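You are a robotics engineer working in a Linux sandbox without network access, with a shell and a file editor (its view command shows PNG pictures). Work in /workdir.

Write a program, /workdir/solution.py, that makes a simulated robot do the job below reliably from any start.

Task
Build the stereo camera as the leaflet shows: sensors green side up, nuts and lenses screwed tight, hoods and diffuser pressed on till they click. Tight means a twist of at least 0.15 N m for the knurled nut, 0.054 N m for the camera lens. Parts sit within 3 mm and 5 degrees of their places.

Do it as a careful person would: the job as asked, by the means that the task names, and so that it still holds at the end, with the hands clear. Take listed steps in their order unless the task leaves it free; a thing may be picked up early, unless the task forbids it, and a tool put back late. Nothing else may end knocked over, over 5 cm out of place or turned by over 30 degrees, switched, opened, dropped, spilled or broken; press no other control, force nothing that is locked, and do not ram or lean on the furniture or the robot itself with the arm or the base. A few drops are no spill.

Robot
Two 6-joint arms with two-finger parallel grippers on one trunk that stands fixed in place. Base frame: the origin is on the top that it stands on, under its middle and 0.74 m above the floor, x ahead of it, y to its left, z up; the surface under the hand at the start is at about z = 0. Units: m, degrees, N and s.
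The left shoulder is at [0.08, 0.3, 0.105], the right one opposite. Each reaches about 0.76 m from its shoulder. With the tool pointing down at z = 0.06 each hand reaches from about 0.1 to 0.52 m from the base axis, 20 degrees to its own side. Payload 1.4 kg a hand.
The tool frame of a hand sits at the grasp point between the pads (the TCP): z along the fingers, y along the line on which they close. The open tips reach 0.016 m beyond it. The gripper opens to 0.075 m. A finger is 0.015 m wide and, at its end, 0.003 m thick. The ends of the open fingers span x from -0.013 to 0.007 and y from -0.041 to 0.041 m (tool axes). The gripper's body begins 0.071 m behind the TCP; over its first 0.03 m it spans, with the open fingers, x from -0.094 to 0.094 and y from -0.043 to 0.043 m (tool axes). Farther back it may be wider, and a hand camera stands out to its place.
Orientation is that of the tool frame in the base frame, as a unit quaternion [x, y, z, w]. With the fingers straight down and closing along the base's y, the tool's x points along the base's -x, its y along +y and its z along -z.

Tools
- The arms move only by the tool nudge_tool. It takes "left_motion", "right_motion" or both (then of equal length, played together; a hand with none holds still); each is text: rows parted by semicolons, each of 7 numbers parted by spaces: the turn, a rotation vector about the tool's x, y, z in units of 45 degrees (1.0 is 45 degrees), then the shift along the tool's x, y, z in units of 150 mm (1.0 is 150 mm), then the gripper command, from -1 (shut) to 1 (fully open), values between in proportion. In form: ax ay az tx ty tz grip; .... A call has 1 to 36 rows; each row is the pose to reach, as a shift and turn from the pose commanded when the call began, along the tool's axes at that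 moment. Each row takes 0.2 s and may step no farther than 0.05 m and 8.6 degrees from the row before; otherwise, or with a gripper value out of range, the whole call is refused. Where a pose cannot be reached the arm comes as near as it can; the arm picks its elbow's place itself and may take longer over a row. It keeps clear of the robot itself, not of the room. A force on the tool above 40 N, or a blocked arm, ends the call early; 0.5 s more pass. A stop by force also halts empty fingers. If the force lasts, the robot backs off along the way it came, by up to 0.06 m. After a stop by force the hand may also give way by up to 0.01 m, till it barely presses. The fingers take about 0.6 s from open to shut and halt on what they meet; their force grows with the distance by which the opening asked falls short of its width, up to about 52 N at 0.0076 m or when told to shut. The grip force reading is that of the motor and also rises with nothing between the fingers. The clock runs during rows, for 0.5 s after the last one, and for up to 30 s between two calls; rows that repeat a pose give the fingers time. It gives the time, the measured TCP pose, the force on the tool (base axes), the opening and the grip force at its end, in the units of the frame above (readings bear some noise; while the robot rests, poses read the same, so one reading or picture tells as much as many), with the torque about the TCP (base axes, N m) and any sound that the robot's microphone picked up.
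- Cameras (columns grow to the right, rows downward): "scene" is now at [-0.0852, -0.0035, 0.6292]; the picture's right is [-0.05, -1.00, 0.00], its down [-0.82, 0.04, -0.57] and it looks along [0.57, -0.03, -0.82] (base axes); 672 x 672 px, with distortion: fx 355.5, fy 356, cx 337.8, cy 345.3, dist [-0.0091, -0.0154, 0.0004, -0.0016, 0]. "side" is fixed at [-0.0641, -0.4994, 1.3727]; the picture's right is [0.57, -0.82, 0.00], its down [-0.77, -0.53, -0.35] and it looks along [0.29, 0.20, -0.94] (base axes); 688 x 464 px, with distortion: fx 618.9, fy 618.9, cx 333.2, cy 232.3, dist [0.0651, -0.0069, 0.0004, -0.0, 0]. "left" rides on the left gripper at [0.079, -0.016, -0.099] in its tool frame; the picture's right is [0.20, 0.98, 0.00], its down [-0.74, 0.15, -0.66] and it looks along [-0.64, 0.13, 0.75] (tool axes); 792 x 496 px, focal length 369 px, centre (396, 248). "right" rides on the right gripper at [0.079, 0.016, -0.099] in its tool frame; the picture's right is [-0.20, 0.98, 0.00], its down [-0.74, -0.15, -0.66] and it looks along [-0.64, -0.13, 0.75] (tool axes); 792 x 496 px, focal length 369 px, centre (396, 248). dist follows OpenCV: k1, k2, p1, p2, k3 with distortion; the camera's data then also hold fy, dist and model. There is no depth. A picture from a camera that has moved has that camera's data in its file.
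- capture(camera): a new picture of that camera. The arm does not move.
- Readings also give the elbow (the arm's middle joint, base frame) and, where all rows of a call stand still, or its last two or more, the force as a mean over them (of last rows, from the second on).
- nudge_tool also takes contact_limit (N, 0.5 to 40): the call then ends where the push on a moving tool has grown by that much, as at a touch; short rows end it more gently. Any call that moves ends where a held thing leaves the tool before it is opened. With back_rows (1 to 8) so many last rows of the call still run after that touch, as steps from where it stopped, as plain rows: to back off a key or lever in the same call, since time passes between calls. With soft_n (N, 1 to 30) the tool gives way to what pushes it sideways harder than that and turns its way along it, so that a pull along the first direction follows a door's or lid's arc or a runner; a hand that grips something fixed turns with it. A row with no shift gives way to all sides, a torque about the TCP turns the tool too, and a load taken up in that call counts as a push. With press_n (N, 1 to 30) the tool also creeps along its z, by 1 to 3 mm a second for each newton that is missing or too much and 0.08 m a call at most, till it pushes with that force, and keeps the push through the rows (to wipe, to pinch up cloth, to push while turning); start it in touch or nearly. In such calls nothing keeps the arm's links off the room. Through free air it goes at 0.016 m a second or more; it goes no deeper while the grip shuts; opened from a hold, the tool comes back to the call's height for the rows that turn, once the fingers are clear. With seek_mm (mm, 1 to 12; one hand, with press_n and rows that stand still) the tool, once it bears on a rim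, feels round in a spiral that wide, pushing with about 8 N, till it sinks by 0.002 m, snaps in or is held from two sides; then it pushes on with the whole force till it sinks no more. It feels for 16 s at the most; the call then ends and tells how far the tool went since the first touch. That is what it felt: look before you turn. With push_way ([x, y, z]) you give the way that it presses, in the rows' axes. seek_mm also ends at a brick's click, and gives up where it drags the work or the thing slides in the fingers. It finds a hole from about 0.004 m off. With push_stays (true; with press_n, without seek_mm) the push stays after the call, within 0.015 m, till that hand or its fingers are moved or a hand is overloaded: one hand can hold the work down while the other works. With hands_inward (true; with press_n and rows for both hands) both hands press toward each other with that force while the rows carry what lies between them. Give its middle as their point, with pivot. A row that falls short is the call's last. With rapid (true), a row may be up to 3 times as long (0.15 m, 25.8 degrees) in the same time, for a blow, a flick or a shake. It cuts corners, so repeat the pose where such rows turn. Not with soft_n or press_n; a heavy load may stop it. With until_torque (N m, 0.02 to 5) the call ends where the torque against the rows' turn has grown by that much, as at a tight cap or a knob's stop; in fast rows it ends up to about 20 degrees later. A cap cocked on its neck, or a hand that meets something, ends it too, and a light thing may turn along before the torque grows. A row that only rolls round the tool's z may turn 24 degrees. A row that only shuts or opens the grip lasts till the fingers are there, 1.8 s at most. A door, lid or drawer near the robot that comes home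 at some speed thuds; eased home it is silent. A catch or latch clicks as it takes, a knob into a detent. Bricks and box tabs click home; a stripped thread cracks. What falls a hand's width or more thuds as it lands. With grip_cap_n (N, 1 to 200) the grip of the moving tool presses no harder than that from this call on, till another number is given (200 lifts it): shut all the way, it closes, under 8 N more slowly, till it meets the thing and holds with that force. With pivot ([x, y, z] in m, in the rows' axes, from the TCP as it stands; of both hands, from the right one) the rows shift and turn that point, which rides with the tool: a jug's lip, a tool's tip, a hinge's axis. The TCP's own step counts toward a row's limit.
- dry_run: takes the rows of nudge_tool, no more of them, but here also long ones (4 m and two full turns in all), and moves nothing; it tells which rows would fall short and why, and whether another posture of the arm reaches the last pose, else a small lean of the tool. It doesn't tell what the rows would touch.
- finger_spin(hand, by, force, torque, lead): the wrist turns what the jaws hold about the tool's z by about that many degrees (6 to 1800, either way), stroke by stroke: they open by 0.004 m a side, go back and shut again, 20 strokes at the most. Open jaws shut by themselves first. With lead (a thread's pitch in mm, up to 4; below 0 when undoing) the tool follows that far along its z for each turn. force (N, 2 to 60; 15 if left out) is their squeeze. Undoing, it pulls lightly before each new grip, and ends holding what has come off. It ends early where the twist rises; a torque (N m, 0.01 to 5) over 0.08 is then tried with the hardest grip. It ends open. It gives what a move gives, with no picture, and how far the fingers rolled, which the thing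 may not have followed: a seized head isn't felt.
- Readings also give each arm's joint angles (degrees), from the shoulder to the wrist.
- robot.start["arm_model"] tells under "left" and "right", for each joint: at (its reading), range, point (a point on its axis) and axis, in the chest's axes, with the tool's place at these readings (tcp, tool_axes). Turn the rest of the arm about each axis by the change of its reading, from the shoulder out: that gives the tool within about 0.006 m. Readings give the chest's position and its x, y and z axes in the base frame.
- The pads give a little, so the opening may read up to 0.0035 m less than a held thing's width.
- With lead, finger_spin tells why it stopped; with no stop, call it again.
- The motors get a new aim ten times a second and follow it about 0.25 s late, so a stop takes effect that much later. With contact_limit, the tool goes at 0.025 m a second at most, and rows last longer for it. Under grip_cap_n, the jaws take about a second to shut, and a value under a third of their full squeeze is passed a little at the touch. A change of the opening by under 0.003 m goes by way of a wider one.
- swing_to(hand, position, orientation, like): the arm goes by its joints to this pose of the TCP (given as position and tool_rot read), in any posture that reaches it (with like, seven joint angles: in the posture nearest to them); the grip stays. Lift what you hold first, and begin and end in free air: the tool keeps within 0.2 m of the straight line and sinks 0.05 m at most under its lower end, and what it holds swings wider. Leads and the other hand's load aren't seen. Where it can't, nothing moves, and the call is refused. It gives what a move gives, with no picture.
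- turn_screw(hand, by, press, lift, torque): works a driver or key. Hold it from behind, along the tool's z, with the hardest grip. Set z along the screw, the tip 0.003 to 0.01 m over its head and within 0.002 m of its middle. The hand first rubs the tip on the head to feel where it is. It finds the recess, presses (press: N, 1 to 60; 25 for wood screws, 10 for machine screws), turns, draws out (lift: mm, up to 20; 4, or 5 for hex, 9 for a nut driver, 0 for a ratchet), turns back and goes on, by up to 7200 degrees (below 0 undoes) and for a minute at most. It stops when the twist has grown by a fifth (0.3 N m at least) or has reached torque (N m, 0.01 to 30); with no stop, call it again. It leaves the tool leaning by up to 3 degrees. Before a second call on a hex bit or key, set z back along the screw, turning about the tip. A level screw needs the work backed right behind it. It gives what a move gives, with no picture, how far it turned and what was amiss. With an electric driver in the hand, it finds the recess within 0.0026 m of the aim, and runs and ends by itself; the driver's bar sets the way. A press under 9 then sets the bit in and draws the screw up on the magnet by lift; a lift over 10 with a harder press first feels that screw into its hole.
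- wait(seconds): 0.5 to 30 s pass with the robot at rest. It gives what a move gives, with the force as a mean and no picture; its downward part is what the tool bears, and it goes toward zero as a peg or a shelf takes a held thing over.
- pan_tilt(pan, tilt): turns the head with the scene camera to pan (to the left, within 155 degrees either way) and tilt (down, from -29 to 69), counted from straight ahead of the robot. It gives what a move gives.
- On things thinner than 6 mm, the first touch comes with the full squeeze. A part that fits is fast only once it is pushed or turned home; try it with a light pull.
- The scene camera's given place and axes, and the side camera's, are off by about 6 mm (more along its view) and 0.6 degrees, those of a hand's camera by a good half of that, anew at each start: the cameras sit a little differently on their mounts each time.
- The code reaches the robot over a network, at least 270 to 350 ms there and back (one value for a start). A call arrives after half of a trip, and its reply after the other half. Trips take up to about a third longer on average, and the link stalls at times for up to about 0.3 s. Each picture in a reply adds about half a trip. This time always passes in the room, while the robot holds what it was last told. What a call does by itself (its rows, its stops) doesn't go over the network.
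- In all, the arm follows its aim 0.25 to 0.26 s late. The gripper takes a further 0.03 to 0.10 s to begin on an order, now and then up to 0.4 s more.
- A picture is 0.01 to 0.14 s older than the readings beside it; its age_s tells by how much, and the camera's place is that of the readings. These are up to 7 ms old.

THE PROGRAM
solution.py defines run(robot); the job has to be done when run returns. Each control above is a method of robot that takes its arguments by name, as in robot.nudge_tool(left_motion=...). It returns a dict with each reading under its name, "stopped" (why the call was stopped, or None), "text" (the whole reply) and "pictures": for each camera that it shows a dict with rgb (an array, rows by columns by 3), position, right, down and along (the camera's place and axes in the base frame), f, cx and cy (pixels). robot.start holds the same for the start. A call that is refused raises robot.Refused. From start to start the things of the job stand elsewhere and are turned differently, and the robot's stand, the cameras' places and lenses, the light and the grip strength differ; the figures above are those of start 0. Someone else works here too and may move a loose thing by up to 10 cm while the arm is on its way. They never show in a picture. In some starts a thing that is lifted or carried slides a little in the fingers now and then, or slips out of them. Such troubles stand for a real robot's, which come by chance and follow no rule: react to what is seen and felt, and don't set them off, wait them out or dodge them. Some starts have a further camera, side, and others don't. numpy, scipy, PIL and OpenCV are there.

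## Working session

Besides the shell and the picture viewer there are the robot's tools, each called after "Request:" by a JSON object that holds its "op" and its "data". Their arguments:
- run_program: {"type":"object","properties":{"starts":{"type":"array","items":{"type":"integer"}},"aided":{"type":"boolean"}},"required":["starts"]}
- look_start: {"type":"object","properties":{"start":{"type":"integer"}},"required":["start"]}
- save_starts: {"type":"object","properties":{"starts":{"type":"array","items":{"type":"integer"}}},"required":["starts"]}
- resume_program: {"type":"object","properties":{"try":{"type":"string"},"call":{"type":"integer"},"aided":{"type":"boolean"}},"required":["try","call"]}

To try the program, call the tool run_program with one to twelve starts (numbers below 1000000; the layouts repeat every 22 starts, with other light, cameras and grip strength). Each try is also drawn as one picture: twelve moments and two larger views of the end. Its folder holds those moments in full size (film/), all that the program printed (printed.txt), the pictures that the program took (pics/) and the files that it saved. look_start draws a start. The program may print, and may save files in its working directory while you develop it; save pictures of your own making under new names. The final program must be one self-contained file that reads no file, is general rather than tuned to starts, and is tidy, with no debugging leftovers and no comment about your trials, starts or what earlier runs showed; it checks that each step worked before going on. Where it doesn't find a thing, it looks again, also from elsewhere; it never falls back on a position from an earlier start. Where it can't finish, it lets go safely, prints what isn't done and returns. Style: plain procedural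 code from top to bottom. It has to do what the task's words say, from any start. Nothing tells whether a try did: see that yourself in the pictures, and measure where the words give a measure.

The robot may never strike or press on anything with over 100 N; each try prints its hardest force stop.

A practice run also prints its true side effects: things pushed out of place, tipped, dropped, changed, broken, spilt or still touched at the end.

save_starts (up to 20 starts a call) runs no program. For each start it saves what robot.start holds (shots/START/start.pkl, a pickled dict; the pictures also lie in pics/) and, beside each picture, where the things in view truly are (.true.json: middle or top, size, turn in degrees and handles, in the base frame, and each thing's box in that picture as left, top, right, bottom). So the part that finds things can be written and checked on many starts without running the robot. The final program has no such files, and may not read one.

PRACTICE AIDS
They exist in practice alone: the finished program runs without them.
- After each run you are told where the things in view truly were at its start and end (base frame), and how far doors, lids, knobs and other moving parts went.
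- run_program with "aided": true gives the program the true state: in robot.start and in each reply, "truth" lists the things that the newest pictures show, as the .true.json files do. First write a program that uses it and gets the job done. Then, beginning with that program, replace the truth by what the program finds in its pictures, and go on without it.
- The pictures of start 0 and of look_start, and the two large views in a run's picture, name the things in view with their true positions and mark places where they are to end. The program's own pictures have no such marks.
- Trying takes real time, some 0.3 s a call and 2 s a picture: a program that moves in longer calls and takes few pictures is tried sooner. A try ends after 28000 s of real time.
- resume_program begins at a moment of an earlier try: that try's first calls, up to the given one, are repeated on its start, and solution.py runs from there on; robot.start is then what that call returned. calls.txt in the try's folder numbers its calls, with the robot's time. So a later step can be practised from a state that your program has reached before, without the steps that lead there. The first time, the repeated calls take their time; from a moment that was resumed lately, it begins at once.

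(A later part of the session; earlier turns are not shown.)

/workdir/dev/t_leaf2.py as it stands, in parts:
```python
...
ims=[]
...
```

```bash
cd /workdir && cat src/i_plan.py src/k_leaflet.py
```

```text
# ---------------------------------------------------------------- planning grips

PITCHES = DEG * np.array([0, 12, -12, 18, -18, 24, -24, 30, -30, 35, -35, 45, 50, 54, 57])
RIGHTING = (-40, -45, 57, 62)  # pitches of the grips that take a part lying on its side and can stand it up
MOVING = (90, -90, 110, -110, 72, -72, -130, 148)  # of those that can only lay a toppled part on its side
ROOM = 12.0  # how much wider than a part the fingers open
TIP_CORNERS = np.array([(6.4, 0, 15.1), (5, 0, TIP), (-6.6, 0, 12.8)])


def grip_at(point, tip, yaw, pitch):
    """The tool's pose with its pads on either side of a point (x, y), and its lowest corner at the height tip."""
    T = tool_down(0, 0, 0, yaw, pitch)
    return pose(*point - apply(T, (0, 0, 10))[:2], tip - apply(T, TIP_CORNERS)[:, 2].min()) @ T


def turns_of(kind):
    return [pose(yaw=yaw) for yaw in np.arange(0, 2 * np.pi - 0.01, kind.period or 15 * DEG)]


def strain(space, arm, poses, hull):
    """How awkward it is for an arm to pass these poses; infinite if it cannot."""
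    if any(slack(joints_for(arm.hand, T)) < -10 * DEG for T in poses):
        return np.inf
    joints = [joints_at(arm, T) for T in poses]
    least = min(slack(q) for q in joints)
    if least < 2 * DEG or any(intrusion(space, arm, q, hull, tight=True) > 0 for q in joints):
        return np.inf
    hand = apply(poses[0], hull.points)
    crowding = sum(np.mean(hand[:, 2] < map_at(heights, hand)) for heights in (space.wide, space.unknown))
    failures = sum(np.exp(-np.sum(np.divide(apart(poses[0], T), spread) ** 2))
                   for other, T in space.failed if other is arm for spread in ((40, 25 * DEG), (10, 3 * DEG)))
    limits = max(0, 1 - least / (14 * DEG)) + max(0, 1.5 - self_gap(space, arm, joints[0], hull) / 6)
    return limits + 0.1 * joints[0][5] ** 2 + 6 * crowding + 2.5 * failures


def way_in(T, top):
    """The tool's poses for taking or leaving a part at T: there, farther out, and just clear of the height top."""
    clear = np.clip((top + 8 - apply(T, TIP_CORNERS)[:, 2].min()) / max(-T[2, 2], 0.3), 8, 45)
    return [T @ pose(z=-distance) for distance in (0, clear / 2, clear)]


def way_to(T, load):
    """way_in() for taking a part at T as load tells; the grip is raised a little where the table is in the way."""
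    grip = T @ inverse(load.pose)
    tips = np.vstack([TIP_CORNERS + (0, side * (load.width + ROOM + 5) / 2, 0) for side in (-1, 1)])
    return way_in(raised(grip, np.clip(0.8 - apply(grip, tips)[:, 2].min(), 0, 7)), heights_spanned(load.kind, T)[1])


def seat_of(world, step, place):
    works = known(world, world.work_kind)
    if not works:
        raise Setback("the work is not in sight")
    return works[0].spot.pose @ pose(place, 0, step.home)


def best_seat(world, space, arm, step, place, load):
    """The least strain with which a part can be built in as it is held, and its turn on the work."""
    seat, turns, hull = seat_of(world, step, place), turns_of(step.kind), hull_of(arm, load.width + ROOM)
    strains = np.array([strain(space, arm, [raised(seat @ turned @ inverse(load.pose), z) for z in (1, step.lift + 9)],
                               hull) for turned in turns])
    if step.fix == "screw":
        strains += sum(0.25 * np.isinf(np.roll(strains, k)) for k in range(1, 9))
    return strains.min(), turns[strains.argmin()]


def grips(world, step, pitch, rest, off=0.0):
    """Each arm with each way of holding a part that rests at a height. A flat hand has to grip it higher."""
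    body = apply(grip_at(np.zeros(2), rest, 0, pitch), HAND_BODY)[:, 2].min()
    tip = max(step.tip, 0.8 - rest, min(4 - body, step.kind.shape[0].z1 - 8))
    return [(arm, Record(kind=step.kind, width=width,
                         pose=inverse(grip_at(off * about(2, yaw * DEG)[:2, 0], tip, yaw * DEG, pitch))))
            for arm in world.arms.values() for yaw, width in step.holds]


def odd_grips(world, step, pitches):
    """Each arm with each way of holding a toppled part: round its body at these pitches, or else by its ends."""
    kind, body = step.kind, max(step.kind.shape[:4], key=lambda e: e.z1 - e.z0)
    ends = pose(0, 0, kind.height / 2) @ twist((0, 0, 0, np.pi / 2, 0, 0))
    holds = [(ends, 0, kind.height)] * (pitches is MOVING)
    for (yaw, width), pitch in itertools.product(step.holds, pitches):
        height = max(body.z1 - 8, 0.7 * body.z1) if abs(pitch) < 70 else (body.z0 + body.z1) / 2
        holds.append((pose(0, 0, height, yaw * DEG), pitch * DEG, width))
    return [(arm, Record(kind=kind, width=width, pose=inverse(centre @ tool_down(0, 0, 0, 0, pitch) @ pose(z=-10))))
            for arm in world.arms.values() for centre, pitch, width in holds]


def best_pick(space, arm, thing, load, cost, direct=False):
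    """The least awkward of the plans for taking a thing so that it sits in the hand as load tells."""
    hull, plans = hull_of(arm, load.width + ROOM), []
    for turned in turns_of(thing.kind):
        poses = way_to(thing.spot.pose @ turned, load)
        distance, angle = apart(tool_pose(arm), poses[0])
        effort = strain(space, arm, poses, hull) if abs(poses[0][2, 1]) < 0.6 else np.inf
        effort += min(distance, 200) / 600 + angle / 4 + 8 * abs(poses[0][2, 1])
        plans.append(Record(thing=thing, arm=arm, load=load, turned=turned, poses=poses, direct=direct,
                            cost=cost + effort))
    return min(plans, key=lambda plan: plan.cost)


def plan_pick(world, step, place):
    """Chooses thing, arm and grip. Unless the plan is direct, the part has to be set down for the seater.

    The plan's cost is infinite where the thing is out of reach.
    """
    things = known(world, step.kind)
    things = list(filter(astray, things))[:1] or things[:sum(other is step for other, _ in world.to_do)]
    spaces = [obstacles(world, thing, idle=True) for thing in things]
    seater, plans = None, []
    for pitch in PITCHES:
        leaning = max(pitch, -1.3 * pitch) / (12 * DEG)
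        if seater and min(plan.cost for plan in plans) < leaning + 0.5:
            continue
        may_seat = abs(pitch) <= 24 * DEG or (seater is None and pitch <= 45 * DEG)
        for thing, space in zip(things, spaces):
            T = thing.spot.pose
            for arm, load in grips(world, step, pitch, T[2, 3] if T[2, 2] > 0.9 else 0):
                seat = best_seat(world, space, arm, step, place, load)[0] if may_seat else np.inf
                if seat + leaning < (seater.cost if seater else np.inf):
                    seater = Record(arm=arm, cost=seat + leaning)
                plans.append(best_pick(space, arm, thing, load, min(seat, 6) + leaning, direct=seat < 8))
    if things[0].spot.pose[2, 2] < 0.5:
        plans += [best_pick(spaces[0], arm, things[0], load, cost)
                  for pitches, cost in ((RIGHTING, 9), (MOVING, 16)) for arm, load in odd_grips(world, step, pitches)]
    elif min(plan.cost for plan in plans) > 7.5:
        for pitch, off in itertools.product(np.arange(-35, 58, 3) * DEG, step.leeway * np.array([0, -1, 1])):
            plans += [best_pick(space, arm, thing, load, 6 + abs(pitch) / (24 * DEG) + 0.5 * (off != 0))
                      for thing, space in zip(things, spaces)
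                      for arm, load in grips(world, step, pitch, thing.spot.pose[2, 3], off)]
    if seater is None:
        raise Setback(f"the {step.kind.name}'s place is out of reach")
    world.seater = seater.arm
    return min(plans, key=lambda plan: plan.cost)


def lies_for(load):
    """The attitudes in which a held part may be set down, the best first: upright, on its side, or as it hangs."""
    up, lies = -load.pose[2, :3], []
    if up[2] > 0.4:
        lies.append(pose())
    if abs(up[2]) < 0.9:
        level = np.r_[up[:2], 0] / length(up[:2])
        lies.append(frame([UP, np.cross(level, UP), level], 0))
    lies.append(frame((tool_down(0, 0, 0, 0, 0) @ load.pose)[:3, :3], 0))
    return [raised(lie, -heights_spanned(load.kind, lie)[0]) for lie in lies]


def resting_grip(arm, load, lie):
    """The tool's pose that holds a part on the table in the attitude lie, or so near it that it falls into it."""
    grip, points = lie @ inverse(load.pose), hull_of(arm, load.width + ROOM).points
    for lean in np.arange(0, 13, 2) * DEG:
        T = grip @ twist((0, 0, 0, 0, -lean * np.sign(grip[2, 0]), 0))
        T = raised(T, -heights_spanned(load.kind, T @ load.pose)[0])
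        if apply(T, points[points[:, 2] < -20])[:, 2].min() > 6:
            break
    return raised(T, np.clip(-apply(T, points)[:, 2].min(), 0, 12))


def can_right(world, space, kind, T):
    """Whether a part that lies on its side at T can be stood up."""
    thing = Record(kind=kind, spot=Record(pose=levelled(kind, T)))
    return any(best_pick(space, arm, thing, load, 0).cost < 3
               for arm, load in odd_grips(world, world.to_do[0][0], RIGHTING[::2]))


def plan_drop(world, space, arm, load, lie):
    """The tool's poses for setting a load down on bare table in the attitude lie, where it can be taken as needed."""
    bare = (world.heights == 0) & (world.table > 0) & (space.tight == 0)
    room = CELL * cv2.distanceTransform(np.uint8(bare), cv2.DIST_L2, 3)
    spots = map_points(room > min(load.kind.radius + 15, 0.9 * room.max()), 10)
    own, seaters = (length(spots - arm_base(one.hand)[:2]) for one in (arm, world.seater or arm))
    awkward = (np.abs(seaters - 330) / 80 + np.abs(own - 360) / 200 + length(spots - arm.reading[:2, 3]) / 300
               + np.maximum(120 - spots[:, 0], 0) / 50 - np.minimum(map_at(room, spots), 80) / 25)
    hull, top = hull_of(arm, load.width + ROOM), heights_spanned(load.kind, lie)[1]
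    grip, best = resting_grip(arm, load, lie), None
    for x, y in spots[np.argsort(awkward)[:450:3]]:
        places = [pose(x, y, 0, yaw) for yaw in np.arange(0, 360, 20) * DEG]
        ways = [way_in(raised(place @ grip, 2), top) for place in places]
        strains = [strain(space, arm, poses, hull) for poses in ways]
        for k in np.argsort(strains):
            if strains[k] < 3:
                best = best or ways[k]
                if lie[2, 2] > 0.9 or can_right(world, space, load.kind, places[k] @ lie):
                    return ways[k]
    return best


def plan_strokes(world, space, step, place):
    """The arm, its grip, and the yaws from which and to which it can best turn a part in its seat."""
    seat, notch, best = seat_of(world, step, place), 10 * DEG, None
    for pitch in PITCHES[PITCHES < 46 * DEG]:
        for arm, load in grips(world, step, pitch, step.home):
            hull = hull_of(arm, load.width + ROOM)
            poses = [seat @ pose(yaw=k * notch) @ inverse(load.pose) for k in range(36)]
            free = [strain(space, arm, [T, raised(T, 12)], hull) < 3 for T in poses]
            for first in np.flatnonzero(free):
                count = (free[first:] + free[:first] + [False]).index(False) - 1
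                worth = min(count, 18) - abs(pitch) / (4 * DEG) + (apart(tool_pose(arm), seat)[0] < 120)
                if count >= 3 and (best is None or worth > best.worth):
                    best = Record(arm=arm, load=load, worth=worth, start=(first + count) * notch, span=count * notch)
        if best and best.worth >= 15 - abs(pitch) / (4 * DEG):
            break
    if best is None:
        raise Setback(f"the {step.kind.name} is out of reach for turning")
    return best


# ---------------------------------------------------------------- parts that are hard to get at

def props_of(world):
    """The known things on which the leaflet's foot rests."""
    tops = [apply(inverse(world.leaflet) @ thing.spot.pose, (0, 0, thing.kind.height)) for thing in world.things]
    return [thing for thing, (x, y, z) in zip(world.things, tops)
            if -thing.kind.radius < x < 100 and abs(y) < 210 + thing.kind.radius and abs(z) < 12]


def find_in_shadow(world, view, kind):
    """Takes note of the parts of a kind by their edges alone, as in a deep shadow colours tell little."""
    for seed in seeds_of(view, kind):
        T, support, _ = max((fit_shape(view, kind.shape, pose(*seed, 0, yaw), table_sigma(kind), search=14)
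                             for yaw in np.arange(0, kind.period or 0.01, 10 * DEG)), key=lambda fit: fit[1])
        if support > 0.7:
            take_note(world, view, Record(kind=kind, pose=T, score=support, thing=None,
                                          grain=length(T[:3, 3] - view.pose[:3, 3]) / view.f))


def look_under(world, arm, taken):
    """Looks under the leaflet's foot, where it is propped up or else all along it; returns the props that show."""
    across = [apply(inverse(world.leaflet), thing.spot.pose[:3, 3])[1] for thing in props_of(world)]
    make_way(world, arm)
    look_from_aside(world, arm, apply(world.leaflet, [(22, y, -12) for y in across or range(-200, 201, 40)]), taken)
    view = look(world, arm)
    observe(world, view)
    for kind in KINDS.values():
        if kind.radius < 50 and abs(kind.height - world.leaflet[2, 3]) < 9:
            find_in_shadow(world, view, kind)
    return [thing for thing in props_of(world) if thing.shot is view.shot]


def pinches(thing, out, pitches, offs):
    """Grips high up on the side of a thing that faces the direction out, also askew, each with a width and a cost."""
    step, top = next(step for step in STEPS if step.kind is thing.kind), thing.kind.shape[0].z1
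    swivels = (0, -7 * DEG, 7 * DEG) if thing.kind.period else (0,)
    for (yaw, width), turned in itertools.product(step.holds, turns_of(step.kind)):
        T = thing.spot.pose @ turned @ pose(yaw=yaw * DEG)
        facing = T[:3, 0] @ out
        for pitch, roll, swivel, off in itertools.product(pitches, np.arange(-28, 29, 4) * DEG, swivels,
                                                          offs if abs(facing) > 0.7 else ()):
            height = top - max(6, width / 2 * abs(np.tan(roll)) - 0.7)
            hand = pose(np.sign(facing) * off * step.leeway, 0, height, swivel) @ twist((0, 0, 0, roll, 0, 0))
            yield T @ hand @ tool_down(0, 0, 0, 0, pitch) @ pose(z=-10), width, 2 * off + 4 * np.hypot(roll, swivel)


def plan_pull(world, thing, choices, shift):
    """The best way to draw a part over the table by about a shift, with one of these pinches; None if there is none.

    The fingers may go right up to the leaflet's foot. On its way the hand may swing about its pads.
    """
    space, best = obstacles(world, thing, idle=True), Record(cost=np.inf)
    heights, space.solids = space.tight, [space.solids[0] @ pose(*-8 * world.leaflet[:2, 0]), space.solids[1]]
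    for margin in (12, 6):
        space.tight = widened(heights * (1 + margin / 150), margin)
        for arm, (grip, width, cost) in itertools.product(world.arms.values(), choices):
            hull, camera = hull_of(arm, width + 1.5 * ROOM), apply(grip @ arm.mount, HAND_CAMERA)[:, 2].min()
            cost += strain(space, arm, [grip], hull) + max(0, 12 - camera) / 4
            for slant, swing in itertools.product((0, -0.4, 0.4, -0.8, 0.8), (0, -0.15, 0.15, -0.3, 0.3)):
                if cost + abs(slant) + abs(swing) < best.cost:
                    slanted = shift + slant * np.cross(UP, shift)
                    way = [pose(*share * slanted) @ grip @ twist((-10 * share * swing, 0, 0, 0, share * swing, 0))
                           for share in (0, 0.2, 0.4, 0.7, 1)]
                    total = cost + abs(slant) + abs(swing) + strain(space, arm, way[::-1], hull)
                    if total < best.cost:
                        best = Record(arm=arm, width=width, way=way, shift=slanted, cost=total)
        if best.cost < np.inf:
            return best
    return None


def pull(world, thing, plan, lift):
    """Pinches a part lightly, coming in by the inner part of the planned way, and takes it along at a height."""
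    arm, opening = plan.arm, plan.width + 1.5 * ROOM
    down = go_over(world, arm, plan.way[:3], opening)
    T, support = refit(world, cover(world, look(world, arm)), thing, 10)
    off = pose(*(T - thing.spot.pose)[:2, 3] * (support > 0.7))
    way = [off @ U for U in plan.way]
    follow(world, arm, down, step=6)
    for U in way[2::-1]:
        follow(world, arm, [U], step=1.5)
        settle(world, arm, U, within=1.5)
    set_opening(world, arm, 0, grip_cap_n=15)
    has_hold = abs(arm.opening - plan.width) < 8
    if has_hold:
        thing.spot = Record(pose=pose(*plan.shift) @ off @ thing.spot.pose)
    else:
        set_opening(world, arm, opening)
    follow(world, arm, [raised(U, lift) for U in way] + [raised(way[-1], 2)], step=2)
    set_opening(world, arm, opening)
    park(world, arm)
    if not has_hold:
        raise Setback(f"the fingers missed the {thing.kind.name}")


def draw_out(world, thing):
    """Draws a part out from under the leaflet, and looks how the leaflet stands then."""
    out = -about(2, yaw_of(world.leaflet))[:, 0]
    distance = (world.leaflet - thing.spot.pose)[:3, 3] @ out + thing.kind.radius + 14
    plan = plan_pull(world, thing, list(pinches(thing, out, PITCHES, (0.7, 1, 1.3, 1.6, 1.9))), distance * out)
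    if plan is None:
        raise Setback(f"the {thing.kind.name} is out of reach")
    world.failed.append((plan.arm, plan.way[0]))
    pull(world, thing, plan, lift=2)
    for view in look_at_room(world):
        observe(world, view)


def draw_near(world, thing):
    """Brings a part that stands too far off for a square grip nearer to an arm, or else gives it up."""
    out = min(((arm_base(hand) - thing.spot.pose[:3, 3]) * (1, 1, 0) for hand in SIDE), key=length)
    out, plan = out / length(out), None
    if thing.trust > 0.7 and not astray(thing):
        plan = plan_pull(world, thing, list(pinches(thing, out, np.arange(50, 73, 2) * DEG, (0, 0.6, 1.2))), 60 * out)
    if plan is None:
        give_up(world, thing)
        raise Setback(f"the {thing.kind.name} is out of reach")
    pull(world, thing, plan, lift=22)
    look_round(world)


def free_leaflet(world):
    """While the leaflet's foot is propped up, looks for the part under it and draws that out."""
    taken = {hand: [] for hand in world.arms}
    for arm in list(world.arms.values()) * 4:
        if world.leaflet[2, 3] < 10:
            return
        try:
            for thing in look_under(world, arm, taken[arm.hand])[:1]:
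                draw_out(world, thing)
        except Setback as setback:
            print(f"Setback under the leaflet: {setback}")
```

```bash
cd /workdir && cat src/b_parts.py src/d_motion.py; cat dev/wrap.py dev/stub.py
```

```text
# ---------------------------------------------------------------- the parts

# Colours, as ranges of brightness, redness and greenness (logarithms, against the table's).
ANY = None
COLOURS = {
    "table": [(-0.6, 0.35, -0.06, 0.07, -0.03, 0.03)],
    "steel": [(-0.9, 1.3, 0.17, 0.42, -0.1, 0.0)],
    "mirror": [(-0.9, -0.25, -0.05, 0.3, -0.07, 0.02)],
    "dark": [(-3, -0.8, -0.2, 0.35, -0.14, 0.05), (-0.8, -0.4, 0.12, 0.3, -0.1, 0.0)],
    "hole": [(-3, 0.1, -0.2, 0.6, -0.2, 0.1)],
    "white": [(0.25, 1.3, 0.25, 0.5, -0.07, 0.01)],
    "pale": [(-0.3, 1.3, 0.25, 0.5, -0.07, 0.01)],
    "shade": [(-0.5, 0.7, 0.15, 0.5, -0.07, 0.01)],
    "paper": [(0.1, 0.9, 0.28, 0.45, -0.07, 0.0)],
    "green": [(-1.1, 0.3, -0.25, 0.5, 0.1, 0.7)],
    "teal": [(-1.0, 0.3, -0.85, -0.1, 0.15, 0.55), (0.5, 1.0, 0.0, 0.4, -0.07, 0.2)],
    "blue": [(-1.3, 0.1, -0.8, -0.25, -0.11, 0.02)],
    "glass": [(-1.4, -0.3, -0.6, -0.12, -0.2, -0.07)],
    "brass": [(-1.3, 0.8, 0.45, 1.9, 0.08, 0.45)],
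    "gleam": [(-1.3, 0.8, 0.45, 1.9, 0.08, 0.45), (0.3, 1.3, 0.2, 0.9, -0.07, 0.2)],
    "orange": [(-1.0, 0.3, 1.35, 2.4, 0.0, 0.35)],
    "wood": [(-1.2, 0.4, 0.5, 1.3, -0.05, 0.1)],
    "wall": [(-1.1, -0.65, 0.36, 0.52, -0.07, -0.01)],
}


def box(x, y, z0, z1, half_x, half_y, top, side=None):
    return Record(kind="box", x=x, y=y, z0=z0, z1=z1, a=half_x, b=half_y, top=top, side=side or top)


def rod(x, y, z0, z1, radius, top, side=None):
    return Record(kind="rod", x=x, y=y, z0=z0, z1=z1, a=radius, b=radius, top=top, side=side or top)


def disc(x, z, radius, colour):
    return rod(x, 0, z, z, radius, colour)


def square(z, half, colour):
    return box(0, 0, z, z, half, half, colour)


def kind_of(name, colour, shape, rest=0.0, period=None):
    """rest is the height at which such a part lies ready, period the turn that maps it onto itself."""
    return Record(name=name, colour=colour, shape=shape, rest=rest, period=period,
                  height=max(e.z1 for e in shape), width=2 * max(e.b for e in shape),
                  radius=max(np.hypot(e.a, e.b) if e.kind == "box" else e.a for e in shape))


KINDS = {k.name: k for k in [
    kind_of("back plate", "steel",
            [box(0, 0, 1, 7.4, 125.3, 27.1, "steel"), square(10.2, 17.4, "steel"), square(12.8, 19, "steel"),
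             *[rod(x, 0, 8, 28, 1.4, "steel") for x in (-75, -45, 45, 75)],
             *[rod(x, 0, 8, 54, 2.4, "steel") for x in (-108, 108)]], period=np.pi),
    kind_of("sensor board", "green",
            [box(0, 0, 0.4, 7.6, 19.9, 17.9, "green", ANY), box(0, 0, 8, 8, 5.5, 4.5, ANY),
             disc(-15, 7.7, 1.9, ANY), disc(15, 7.7, 1.9, ANY)], period=np.pi),
    kind_of("light filter", "pale",
            [box(0, 0, 0.3, 3.6, 20, 12, "pale", ANY), disc(0, 4, 7.9, "teal"),
             disc(-15, 3.8, 1.9, ANY), disc(15, 3.8, 1.9, ANY)], rest=14, period=np.pi),
    kind_of("lens holder", "dark",
            [box(0, 0, 0.3, 3.6, 19.9, 6.9, "dark"), disc(-15, 3.7, 2, "dark"), disc(15, 3.7, 2, "dark"),
             rod(0, 0, 0, 23.9, 10.45, "dark"), disc(0, 24, 6.2, "dark")], period=np.pi),
    kind_of("projector", "blue",
            [box(0, 0, 0.7, 25.9, 17, 17, "blue"), rod(0, 0, 25.9, 44.9, 8.9, ANY),
             disc(0, 46, 7.95, ANY), disc(0, 46, 5, ANY)], period=np.pi / 2),
    kind_of("spacer", "brass", [rod(0, 0, 0, 29, 7.9, "gleam", "brass"), disc(0, 29, 2.8, ANY)]),
    kind_of("front plate", "orange",
            [box(0, 0, 0.1, 4.9, 125.8, 27.8, "orange"), disc(0, 5, 9.9, ANY),
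             *[e for s in (-1, 1) for e in (disc(108 * s, 5, 3, ANY), rod(60 * s, 0, 5, 9, 17.95, "orange"),
                                            disc(60 * s, 9.1, 15.3, ANY))]], rest=14, period=np.pi),
    kind_of("nut", "steel", [rod(0, 0, 5.1, 15, 12, "steel", "mirror"), disc(0, 15, 2.65, "hole")]),
    kind_of("lens", "dark", [rod(0, 0, 13.8, 32.7, 13.5, "dark"), rod(0, 0, 10.3, 13.8, 13.7, ANY),
                             rod(0, 0, 6, 10.3, 13.4, "dark"), rod(0, 0, 0, 6, 5.8, ANY), disc(0, 33, 10.1, "glass")]),
    kind_of("hood", "dark", [rod(0, 0, 0.2, 36, 21.45, "dark"), disc(0, 36, 18, ANY)]),
    kind_of("diffuser", "pale", [rod(0, 0, 0, 12.2, 12.1, "white", "shade")]),
]}


def step_of(name, places, home, entry, tip, holds, fix=None, stop=0.0, fit=None, tight=None, squeeze=None, leeway=3.0):
    """A step of the leaflet.

    places: along the back plate; home, entry: the height of the part's underside when it is home and when
    it first meets the work; tip: the fingertips' height on the part; holds: (yaw, width); stop: how far above
    home it stops by itself; fit: how far above home it meets a close rim, if not at the entry; tight: N m as
    read at the wrist; squeeze: N while it is turned; leeway: how far off its middle it may be held.
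    """
    return Record(kind=KINDS[name], places=places, home=home, lift=entry - home, rim=fit or entry - home, tip=tip,
                  holds=holds, fix=fix, stop=stop, tight=tight, squeeze=squeeze, leeway=leeway)


STEPS = [
    step_of("sensor board", (-60, 60), 8, 28, 1.5, [(0, 36), (90, 40)], leeway=9),
    step_of("light filter", (-60, 60), 16, 28, 0.8, [(0, 24), (90, 40)], leeway=7),
    step_of("lens holder", (-60, 60), 20, 28, 10, [(0, 21), (45, 21), (90, 21), (135, 21)]),
    step_of("projector", (0,), 8, 12, 12, [(0, 34)], leeway=8),
    step_of("spacer", (-108, 108), 8, 54, 12, [(0, 16)]),
    step_of("front plate", (0,), 37, 54, -3, [(0, 55.6)], leeway=12),
    step_of("nut", (-108, 108), 42, 54, 6, [(0, 24)], "screw", stop=5.6, tight=0.26, squeeze=40),
    step_of("lens", (-60, 60), 37.7, 44, 17, [(0, 28)], "screw", stop=3.2, tight=0.15, squeeze=25),
    step_of("hood", (-60, 60), 42, 71, 14, [(0, 42.8)], "click", stop=2, fit=4),
    step_of("diffuser", (0,), 46, 54, 3, [(0, 24.2)], "click", stop=2),
]
ARM_FEET = [box(60, y, 0, 8, 37, 101, ANY) for y in (-300, 300)]


def shifted(shape, x, z):
    return [Record(**{**vars(e), "x": e.x + x, "z0": e.z0 + z, "z1": e.z1 + z}) for e in shape]


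# ---------------------------------------------------------------- moving

def note(world, reply):
    """Keeps the readings of a reply."""
    for hand, arm in world.arms.items():
        arm.reading = frame(Rotation.from_quat(reply[hand + "_tool_rot"]).as_matrix(),
                            1000 * np.array(reply[hand + "_position"]))
        arm.joints = list(reply[hand + "_joint angles"])
        arm.opening = 1000 * reply[hand + "_opening"]
        arm.torque = np.array(reply[hand + "_wrist_torque"])
    if "snap" in str(reply.get("heard")):
        world.clicked = any(step.fix == "click" for step, _ in world.to_do[:1])
    return reply


def tool_pose(arm):
    return true_pose(arm, arm.reading)


def straight(A, B, step=40.0, angle=7.5 * DEG):
    """Poses on the straight way from A to B, without A."""
    distance, turned = apart(A, B)
    count = max(1, int(np.ceil(max(distance / step, turned / angle))))
    rotation = untwist(inverse(A) @ B)[3:]
    return [frame(A[:3, :3] @ turn(rotation * t), A[:3, 3] + t * (B[:3, 3] - A[:3, 3]))
            for t in np.arange(1, count + 1) / count]


def motion(arm, commands):
    """The robot's rows for commanded poses."""
    rows, last = [], np.zeros(3)
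    for T in commands:
        shift, rotation = np.split(untwist(inverse(arm.command) @ T), 2)
        last = rotation if length(rotation - last) < np.pi else rotation * (1 - 2 * np.pi / length(rotation))
        rows.append(" ".join(f"{v:.6f}" for v in (*last / (45 * DEG), *shift / 150, arm.grip)))
    return {arm.hand + "_motion": "; ".join(rows)}


def admits(world, arm, commands):
    """How many of these poses the robot says that it can pass without meeting itself."""
    some = np.unique(np.linspace(len(commands) - 1, 0, 36).round().astype(int))
    text = world.robot.dry_run(**motion(arm, [commands[k] for k in some]))["text"]
    meeting = re.search(r"row (\d+): the arm would meet", text)
    return some[int(meeting[1]) - 1] if meeting else len(commands)


def play(world, arm, commands, opening=None, step=40.0, **options):
    """Moves the tool through commanded poses, by at most step a row. False if it was stopped."""
    if opening is not None:
        arm.grip = np.clip(opening / 37.5 - 1, -1, 1)
    angle = (22 if options.get("rapid") else 8) * DEG
    poses = [T for A, B in zip([arm.command, *commands], commands) for T in straight(A, B, step, angle)]
    for first in range(0, len(poses), 36):
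        reply = note(world, world.robot.nudge_tool(**motion(arm, poses[first:first + 36]), **options))
        arm.command, fell_short = poses[first:first + 36][-1], any("out of reach" in key for key in reply)
        if reply["stopped"]:
            for either in world.arms.values():
                either.command, either.aim_is_exact = either.reading, False
        elif fell_short:
            take_aim(world, arm, arm.reading)
        if arm.load and (arm.opening < arm.load.width - 6 or "left the tool" in str(reply["stopped"])):
            world.lost, arm.load = Record(kind=arm.load.kind, pose=tool_pose(arm) @ arm.load.pose), None
            play(world, arm, [arm.command] * 3)
            raise Setback("the part left the fingers")
        if reply["stopped"] or fell_short:
            return False
    return True


def play_through(world, arm, commands, **options):
    if not play(world, arm, commands, **options):
        raise Setback("the arm was stopped on its way")


def follow(world, arm, poses, **options):
    """Moves the tool through true poses."""
    play_through(world, arm, [reading_for(arm, T) for T in poses], **options)


def settle(world, arm, goal, within=0.6, tries=3):
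    """Shakes off the joints' friction till the fingertips stand over where they do at the goal."""
    command, wanted = arm.command, reading_for(arm, goal)
    for attempt in range(tries):
        if length((apply(arm.reading, (0, 0, TIP)) - apply(wanted, (0, 0, TIP)))[:2]) < within:
            break
        lack = untwist(inverse(arm.reading) @ wanted) * (1 + 0.4 * attempt)
        beyond = [command @ twist(share * lack) for share in (1, 0.7, 0.4)]
        beyond = [T for T in beyond if slack(joints_for(arm.hand, T)) > -DEG]
        play_through(world, arm, beyond[:1] * 2 + [command])


def set_opening(world, arm, opening, **options):
    play(world, arm, [arm.command], opening, **options)


def take_aim(world, arm, T):
    """Makes T, which lies close by, the commanded pose. After a stop, readings tell that pose only roughly."""
    arm.command, arm.aim_is_exact = T, True
    note(world, world.robot.swing_to(hand=arm.hand, position=list(T[:3, 3] / 1000), like=arm.joints,
                                     orientation=list(Rotation.from_matrix(T[:3, :3]).as_quat())))


def leaned(hand, T, angle):
    """T leaned forward about the TCP, away from the arm's base."""
    out = (T[:3, 3] - T[:3, :3] @ WRIST_TO_TCP - arm_base(hand))[:2]
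    return frame(turn(angle * np.r_[out[1], -out[0], 0] / length(out)) @ T[:3, :3], T[:3, 3])


def within_reach(arm, T):
    """T, leaned forward as little as lets the arm get there; None if that does not help."""
    for angle in np.arange(0, 36, 3) * DEG:
        if slack(joints_at(arm, leaned(arm.hand, T, angle))) > 0:
            return leaned(arm.hand, T, angle)
    return None
"""logging wrapper round core (development only)"""
import os
os.environ['OMP_NUM_THREADS']=os.environ['OPENBLAS_NUM_THREADS']='1'
from dv import *
import re,resource,core,gzip,traceback,glob,json
cv2.setNumThreads(1)
G=Record(setbacks=0,most=8,R=None,w=None,depth=0,stop=None)
def P(*a): print(f'[{G.R.n} {G.R.t:.0f}s]'+' '*G.depth,*a)
def f1(x): return '('+' '.join(f'{v:.1f}' for v in np.ravel(x))+')'
def hook(name,before=None,after=None):
    f=getattr(core,name)
    def g(*a,**k):
        if before: before(*a,**k)
        r=f(*a,**k)
        if after: after(r,*a,**k)
        return r
    setattr(core,name,g)
def ck(w,tag):
    r=w.robot; w.robot=None
    with gzip.open(f'w{G.R.n}.pkl.gz','wb',1) as f: pickle.dump(w,f)
    w.robot=r
def restore(path,robot):
    w=pickle.load(gzip.open(path,'rb')); w.robot=robot; by={s.kind.name:s for s in core.STEPS}; w.to_do=[(by[s.kind.name],p) for s,p in w.to_do]
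    vars(w).setdefault("missed",[]); vars(w).setdefault("clicked",False)
    for a in w.arms.values(): vars(a).setdefault('aim_is_exact',False)
    for a in [w.head,*w.arms.values()]: vars(a).setdefault('tone',None)
    for a in w.arms.values():
        if a.load: vars(a.load).setdefault('upside_down',False)
    for t in w.things:
        if t.kind.name!='back plate': t.kind=core.KINDS[t.kind.name]
    return w
def things(w):
    out=[]
    for t in w.things:
        d=[(length((T-t.spot.pose)[:2,3]),k.name) for k,T in G.true]; e,nm=min(d) if d else (0,'')
        out.append(f"{t.kind.name.split()[-1][:4]}{t.trust*100:.0f}"+(f':{e:.0f}' if nm==t.kind.name and e<40 else f'@{t.spot.pose[0,3]:.0f},{t.spot.pose[1,3]:.0f}'))
    return ' '.join(out)
def tr(w,name):
    if not G.R.truth: return ''
    return ' '.join(f"T{f1(np.array(t['centre'])*1000)}y{t['yaw']:.0f}t{t['tilt']}" for t in tlist(G.R.truth) if NAMES.get(t['name'])==name)
def install():
    def b_build(w,step,place):
        G.w=w; G.collect=False; w.true=G.true
        if G.flip and step.kind.name=='hood':
            G.flip=False; t=core.known(w,step.kind)[0]; t.spot=Record(pose=t.spot.pose@twist((0,0,36,np.pi,0,0))); P('FLIP')
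        ck(w,'')
        if G.stop and G.stop(w): raise SystemExit
        P('=====',step.kind.name,place,f'cpu{time.process_time():.0f}',time.strftime('%H:%M'))
    hook('build_in',b_build)
    hook('look_round',None,lambda r,w,*a: P('round',things(w)))
    hook('survey',None,lambda r,w: P('surveyed',len(w.things),'of',len(G.true),things(w)))
    hook('map_room',None,lambda r,w,v: P('room wall',f'{np.arctan2(-w.solids[1][0,1],-w.solids[1][0,0])/DEG:.0f} {w.solids[1][0,3]:.0f}','leaflet',f1(w.leaflet[:2,3]),f'{yaw_of(w.leaflet)/DEG:.0f}'))
    hook('calibrate_arm',None,lambda r,w,a: P('calibrated',a.hand,f1(a.error[:10]/DEG),f1(a.error[10:13]),'mount',f1((a.mount-a.given_mount)[:3,3]),'misfit',f1(np.percentile(core.calibrate(w),[50,90,100]))))
    hook('observe',None,lambda r,w,v,**k: v.shot.owner.hand and P(' observe',v.shot.owner.hand,r,sum(t.shot is v.shot for t in w.things),'of',len(w.things)))
    hook('plan_pick',None,lambda p,w,s,pl: P(' plan',p.arm.hand,f'pitch {pitch_of(p.poses[0]):.0f} q6 {core.joints_at(p.arm,p.poses[0])[5]/DEG:.0f} w{p.load.width} cost {p.cost:.1f}',p.direct,f1(p.poses[0][:3,3]),f'trust {p.thing.trust:.2f}'))
    hook('take_up',None,lambda r,w,a,l,*p: P(' picked',f'open {a.opening:.1f} su {a.load.support:.2f}',f1(v6(inverse(l.pose)@a.load.pose))))
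    def b_load(a,v): G.lp=a.load.pose
    def a_load(r,a,v):
        d=v6(inverse(G.lp)@a.load.pose)
        if abs(d).max()>.9 or G.fit[1]<.7: P('  load',f1(d),f'su {G.fit[1]:.2f}')
    hook('find_load',b_load,a_load)
    def a_fit(r,v,shape,T,sigma,others=(),**k):
        G.fit=r; G.sus=G.sus+[r[1]]; caller=sys._getframe(2).f_code.co_name
        if v.shot.owner.hand and r[1]>.4:
            pickle.dump(dict(n=G.lastcap,caller=caller,shape=shape,T0=T,T=r[0],su=r[1],others=list(others),pose=v.pose,tool=v.tool,opening=v.opening,built=17-len(G.w.to_do) if G.w else 0),G.fits); G.fits.flush()
    hook('fit_shape',None,a_fit); G.sus=[]
    def b_work(w,v,o=()): G.sus=[]; k=core.known(w,w.work_kind); G.g=k[0].spot.pose if k else None
    def a_work(r,w,v,o=()):
        G.work=r; G.view=v
        if not G.quiet or max(G.sus)<.65: P('  work',f1(v6(inverse(G.g)@r)),f'su {max(G.sus):.2f}')
        G.sus=[]
    hook('find_work',b_work,a_work)
    G.quiet=False
    def state(a,seat): return f1(v6(inverse(seat)@core.tool_pose(a)@a.load.pose))+' F'+f1(G.R.last.get(a.hand+'_ft_force',[0]))
    def a_line(r,w,a,s,p): G.seat=r[0]; G.lift=s.rim; P('  lined',state(a,r[0]),f'sag {r[1]:.1f}')
    hook('line_up',None,a_line)
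    hook('lower',None,lambda r,w,a,seat,h,st: h<G.lift and P(f'  lower {h:.1f}',state(a,G.seat),'aim',f1((inverse(G.seat)@seat)[:2,3])))
    hook('set_down',lambda *a: P(' set down'))
    hook('look_for',lambda w,k: P(' search',k.name))
    def b_seen(*a): G.quiet=True
    def a_seen(r,w,a,s,p,h): G.quiet=False; P(f'  seen z {r[1]:.2f} su {max(G.sus):.2f}')
    hook('seen_in_seat',b_seen,a_seen)
    hook('plan_strokes',lambda w,*a: ck(w,''),lambda p,*a: P(' strokes',p.arm.hand,f'pitch {pitch_of(inverse(p.load.pose)):.0f} span {p.span/DEG:.0f}'))
    hook('stroke',None,lambda r,w,a,*x: P('   stroke',f'{r[0]/DEG:.0f}',r[1],'M',a.torque,f'open {a.opening:.1f}'))
    def b_held(*a): G.quiet=True
    def a_held(r,w,v,s,p,T):
        G.quiet=False; off=(inverse(G.work@pose(p,0,s.home+s.stop))@T)[:3,3]; ray=G.work[:3,:3].T@(T-G.view.pose)[:3,3]; ray/=length(ray)
        P('  held',r,f1(off),f'along {off@ray:.1f} across {length(np.cross(off,ray)):.1f}')
    hook('in_seat',b_held,a_held)
    hook('take_aim',None,lambda r,w,a,T: sys._getframe(2).f_code.co_name=='slide_home' and P('  felt',state(a,G.seat)))
    def show(T): return f1(T[:3,3])+f' tilt {np.arccos(np.clip(T[2,2],-1,1))/DEG:.0f}'
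    hook('find_stray',None,lambda r,w,v,k,p: P('  stray',k.name,r and show(r.spot.pose)+f' {r.trust:.2f}',tr(w,k.name)))
    def a_shown(r,*a): G.shown=r
    hook('edges_shown',None,a_shown)
    hook('holds_up',None,lambda r,w,v,t: P('  holds',r,f'{G.shown:.2f}',show(t.spot.pose)))
    hook('give_up',lambda w,t: t.trust>.6 and P('  gone',t.kind.name,show(t.spot.pose),f'{t.trust:.2f}'))
    def b_mark(w,*a): G.setbacks=0
    hook('mark_built',b_mark)
    if G.drops is not None:
        screw=core.screw_in
        core.screw_in=lambda w,s,p: s.kind.name=='nut' or screw(w,s,p)
    hook('recover',lambda w,n: ck(w,''))
    def props(w): return [(t.kind.name,f1(t.spot.pose[:3,3]),f'{yaw_of(t.spot.pose)/DEG:.0f} {t.trust:.2f}') for t in core.props_of(w)]
    hook('look_under',None,lambda r,w,a,y: P(' under',a.hand,len(r),f1(a.reading[:3,3]),props(w),tr(w,'projector')))
    def a_pull(p,w,t,g,m):
        if not p: return P(' no pull')
        g=inverse(t.spot.pose)@p.way[0]; P(' pull',p.arm.hand,f'swing {apart(p.way[0],p.way[-1])[1]/DEG:.0f}',f'cost {p.cost:.1f}','pad',f1(apply(g,(0,0,10))),'z',g[:3,2],'y',g[:3,1],'shift',f1(p.shift))
    hook('plan_pull',None,a_pull)
    hook('set_opening',None,lambda r,w,a,o,**k: sys._getframe(2).f_code.co_name=='pull' and (P('  opening',f'{a.opening:.1f}',f1(apply(core.tool_pose(a),(0,0,10))),f1(G.R.last[a.hand+'_ft_force'])),G.R.capture(camera=a.hand),P('   ',tr(w,'projector'),tr(w,'back plate'))))
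    hook('draw_out',None,lambda r,w,t: P(' drawn',f1(w.leaflet[:3,3]),[(f1(t.spot.pose[:3,3]),f'{t.trust:.2f}') for t in core.known(w,t.kind)],tr(w,'projector')))
    hook('refit',None,lambda r,w,v,t,s: sys._getframe(2).f_code.co_name=='pull' and P('  refit',f1(r[0][:3,3]),f'{yaw_of(r[0])/DEG:.0f} {r[1]:.2f}'))
    hook('settle',None,lambda r,w,a,U,**k: sys._getframe(2).f_code.co_name=='pull' and P('  settled',f1(apply(core.tool_pose(a),(0,0,10))),'for',f1(apply(U,(0,0,10)))))
    hook('draw_near',None,lambda r,w,t: P(' near',[(f1(t.spot.pose[:3,3]),f'{t.trust:.2f}') for t in core.known(w,t.kind)],tr(w,t.kind.name)))
    hook('free_leaflet',lambda w: ck(w,''))
    init=core.Setback.__init__
    def new(s,*a):
        G.setbacks+=.25 if isinstance(s,core.NoWay) else 1
        if G.setbacks>G.most: P('too many setbacks'); raise SystemExit
        init(s,*a); G.quiet=False; P('SETBACK',*a,[f.name for f in traceback.extract_stack()[:-1] if f.name!='g'][-5:])
    core.Setback.__init__=new
def pitch_of(T): return np.arccos(min(1,-T[2,2]))/DEG*(1 if T[2,0]<=1e-6 else -1)
def moved(r):
    if G.w is None or not G.w.to_do: return
    for t in tlist(r['truth']):
        c=np.array(t['centre'])*1000; seen=G.places.setdefault(t['name'],[]); d=[length(c-p) for p in seen]
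        if d and min(d)<5: continue
        if NAMES.get(t['name'])==G.w.to_do[0][0].kind.name and min(length(c-a.reading[:3,3]) for a in G.w.arms.values())<45: continue
        if len(seen)>=(1 if t['name'] not in NAMES else sum(len(s.places) for s in STEPS if s.kind.name==NAMES[t['name']]) or 1): P('  MOVED',t['name'],f1(c),'tilt',t.get('tilt'),'from',f1(seen[int(np.argmin(d))]))
        seen.append(c)
def force_drop(kw):
    w=G.w
    if not G.drops or w is None or not any(a.load for a in w.arms.values()) or 17-len(w.to_do) not in G.drops: return False
    a=[a for a in w.arms.values() if a.load][0]; key=a.hand+'_motion'; stack=[f.name for f in traceback.extract_stack()]; mode,u=G.drops[17-len(w.to_do)]
    if key not in kw or 'line_up' not in stack and 'find_way_in' not in stack: return False
    rows=kw[key].split(';')
    if mode<2 and ('travel' not in stack or 'rise' in stack or 'park' in stack or len(rows)<3): return False
    if mode==2 and 'find_way_in' not in stack: return False
    if mode==0: rows=rows[:max(3,int(len(rows)*(.3+.7*u)))]
    grip=(a.load.width+5)/37.5-1; rows=rows+[rows[-1]]*(mode>0); rows[-1]=' '.join(rows[-1].split()[:6]+[f'{grip:.3f}'])
    if mode==0: rows[-2]=' '.join(rows[-2].split()[:6]+[f'{grip:.3f}'])
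    kw[key]=';'.join(rows[-36:]); a.grip=grip; del G.drops[17-len(w.to_do)]; P('DROP mode',mode); return True
class Log(Rec):
    def __getattr__(s,k):
        f=getattr(s.r,k)
        def g(**kw):
            dropped=k=='nudge_tool' and force_drop(kw)
            r=f(**kw); s.n+=1; s.last=r
            if dropped: r=dict(r,stopped='(test) the held thing left the tool')
            if k=='dry_run':
                if 'fall short' in r['text']: P('   dry',re.sub(r'(, \d+)+','..',r['text'])[:150])
                return r
            s.t=r.get('time',s.t)
            if r.get('truth'):
                s.truth=r['truth']; moved(r)
                if G.collect:
                    for t in tlist(s.truth):
                        if t['name'] in NAMES and not any(length((tpose(t)[1]-T)[:2,3])<5 for k_,T in G.true): G.true.append(tpose(t))
            extra={a:b for a,b in r.items() if a not in s.start and a not in('taken','stops so far') and 'allow a turn' not in a and a not in('truth','pictures') and 'mean force' not in a and not a.startswith('stop')}
            if (r.get('stopped') or extra) and 'seek_mm' not in kw or 'gave up' in str(r.get('stopped')): P('   !!',k,str(r.get('stopped'))[:110],str(extra)[:200])
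            if k=='nudge_tool' and 'until_torque' not in kw and kw.get('left_motion',kw.get('right_motion')).count(';')==2 and sys._getframe(3).f_code.co_name in('stroke',):
                h='left' if 'left_motion' in kw else 'right'; P('   twist',r[h+'_wrist_torque'],r[h+'_opening'])
            if 'left_opening' in r: G.op=[r['left_opening'],r['right_opening']]
            if k=='capture': G.lastcap=s.n; G.caps.write(json.dumps([s.n,kw['camera'],*G.op])+'\n'); G.caps.flush()
            return r
        return g
def main(robot,resume=None,stop=None,body=None,drops=None,flip=False):
    G.flip=flip
    G.drops=drops; G.places={}
    tofile(); R=G.R=Log(robot); G.true=[]; G.collect=not resume; G.op=[robot.start['left_opening'],robot.start['right_opening']]; G.stop=stop; G.caps=open('caps.txt','w'); G.fits=open('fits.pkl','wb'); install()
    try:
        if resume:
            R.n=int(resume.split('/w')[-1].split('.')[0]); w=restore(resume,R); core.note(w,robot.start)
            if body: return body(w)
            core.new_world=lambda r: w; w.surveyed=True
        core.run(R)
    except SystemExit: pass
    except BaseException: traceback.print_exc(file=sys.stdout)
    P('end',f'cpu{time.process_time():.0f}')
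import sys
sys.path.insert(0,'/workdir/dev')
import wrap
def run(robot):
    wrap.main(robot)
```

```bash
cd /workdir && cat dev/montage.py; for s in 312 313 318 320; do echo == $s; ls runs/057_start$s/pics/*.png | wc -l; ls runs/057_start$s/pics/*.png | sed 's/.*\///; s/.png//' | sort -n | awk -F_ '$1>640 && $1<1330{printf "%s%s ", $1, substr($2,1,1)}' | cut -c1-1500; echo; done; cat runs/057_start312/pics/$(ls runs/057_start312/pics | grep json | sort -n | sed -n 200p)
```

```text
import pickle,sys,numpy as np,cv2
def load(s): return pickle.load(open(f'/workdir/shots/{s}/start.pkl','rb'))
if __name__=='__main__':
    for k in range(0,24,6):
        ims=[]
        for s in range(k,k+6):
            im=load(s)['pictures']['scene']['rgb'][:,:,::-1].copy()
            cv2.putText(im,str(s),(10,30),0,1,(0,255,255),2)
            ims.append(im)
        cv2.imwrite(f'/workdir/view/m{k}.png',np.vstack([np.hstack(ims[:3]),np.hstack(ims[3:])]))
== 312
295
643r 650r 652r 659r 666r 668r 674r 681r 687r 693r 699r 705r 712r 718r 724r 730r 747r 752r 756r 765r 771r 773r 780r 788r 790r 797r 803r 809r 816r 822r 828r 834r 840r 850r 863r 865r 877r 879r 890r 892r 905r 907r 921r 923r 935r 937r 948r 950r 963r 965r 977r 984s 986s 988s 992r 994r 1004r 1006r 1016r 1018r 1029r 1031r 1042r 1044r 1055r 1057r 1068r 1070r 1082r 1084r 1096r 1098r 1109r 1111r 1122r 1124r 1134r 1136r 1146r 1148r 1157r 1159r 1168r 1170r 1180r 1182r 1194r 1196r 1206r 1208r 1218r 1220r 1230r 1237s 1239s 1241s 1245r 1247r 1256r 1258r 1268r 1270r 1279r 1281r 1290r 1292r 1301r 1303r 1316r 1322r 1325r 1328r 

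== 313
214
650l 659r 663r 671r 677r 679r 686r 693r 695r 703r 709r 715r 721r 728r 734r 741r 747r 753r 759r 765r 781r 787r 791r 796r 802r 804r 813r 820r 822r 828r 834r 840r 848r 854r 860r 871r 877s 879s 881s 883s 885s 890s 896s 902l 905l 910r 914r 920r 925r 932r 937r 942r 948r 950r 956r 963r 965r 971r 977r 984r 990r 996r 1003r 1009r 1019r 1025r 1029r 1037r 1043r 1045r 1053r 1057r 1061r 1066r 1072r 1074r 1081r 1086r 1092r 1097r 1102r 1109r 1113r 1118r 1124r 1126r 1135r 

== 318
193
648r 654r 656r 696r 704r 706r 712r 718r 724r 731r 738r 744r 751r 758r 773r 775r 783r 789r 793r 798r 805r 807r 838r 846r 848r 854r 860r 867r 873r 880r 892r 897r 901r 906r 912r 914r 918r 926r 928r 934r 940r 946r 953r 959r 969r 975r 979r 984r 990r 992r 1003r 1007r 1011r 1016r 1022r 1024r 1033r 1038r 1042r 1047r 1053r 1055r 1063r 

== 320
241
644l 648l 653l 657l 659l 665l 673l 679l 684l 687l 690l 694l 698l 701l 705l 710l 712l 719l 725l 731l 734l 737l 741l 746l 750l 752l 764l 778l 787r 791r 794r 798r 801r 807l 810l 813l 816l 819l 822l 826l 831r 834r 837r 843l 848l 851l 855l 858l 862s 864s 866s 868s 870s 874r 878r 885r 890r 897r 901r 910r 916r 919r 923r 930r 932r 938r 947r 953r 959r 966r 972r 978r 984r 990r 997r 1003r 1022r 1030r 1036r 1040r 1045r 1051r 1053r 1072r 1079r 1081r 1087r 1093r 1099r 1105r 1112r 1118r 1128r 1133r 1137r 1144r 1150r 1152r 1165r 1173r 1175r 1181r 1187r 1193r 1199r 1205r 1211r 1217r 1229r 1235r 1239r 1247r 1253r 1255r 1264r 1268r 1272r 1281r 1287r 1290r 1297r 1302r 1306r 1311r 1317r 1319r 1326r 

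{"position": [0.4791, -0.2793, 0.1584], "right": [-0.9518, -0.306, 0.0211], "down": [-0.2129, 0.7085, 0.6728], "along": [-0.2209, 0.6359, -0.7395], "f": 369.3, "cx": 396.0, "cy": 248.0, "age_s": 0.052}
```

```bash
cd /workdir && cat > dev/mp.py <<'E'
"""montage of a run's pictures: mp.py run out cols x0 y0 x1 y1 scale names..."""
import sys,glob,cv2,numpy as np
run,out,cols=sys.argv[1],sys.argv[2],int(sys.argv[3]); x0,y0,x1,y1=map(int,sys.argv[4:8]); sc=float(sys.argv[8]); ims=[]
for n in sys.argv[9:]:
    f=glob.glob(f'runs/{run}/pics/{int(n):03d}_*.png')[0]; im=cv2.imread(f)
    im=im[y0:y1,x0:x1] if 'scene' not in f else cv2.resize(im,(x1-x0,y1-y0))
    im=cv2.resize(im,None,fx=sc,fy=sc,interpolation=cv2.INTER_CUBIC if sc>1 else cv2.INTER_AREA)
    cv2.putText(im,f.split('/')[-1][:-4],(4,16),0,.55,(0,255,255),2); ims.append(im)
while len(ims)%cols: ims.append(ims[0]*0)
cv2.imwrite(f'view/{out}.png',np.vstack([np.hstack(ims[k:k+cols]) for k in range(0,len(ims),cols)]))
E
python dev/mp.py 057_start312 a 4 196 100 596 400 0.9 747 752 756 765 771 773 780 788 790 797 822 840 850 863 877 977 992 1122 1230 1303 ; python dev/mp.py 057_start320 b 4 196 100 596 400 0.9 644 648 653 657 659 665 673 679 684 690 698 705 710 712 719 725 731 737 746 752
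```

```text
(no output)
```

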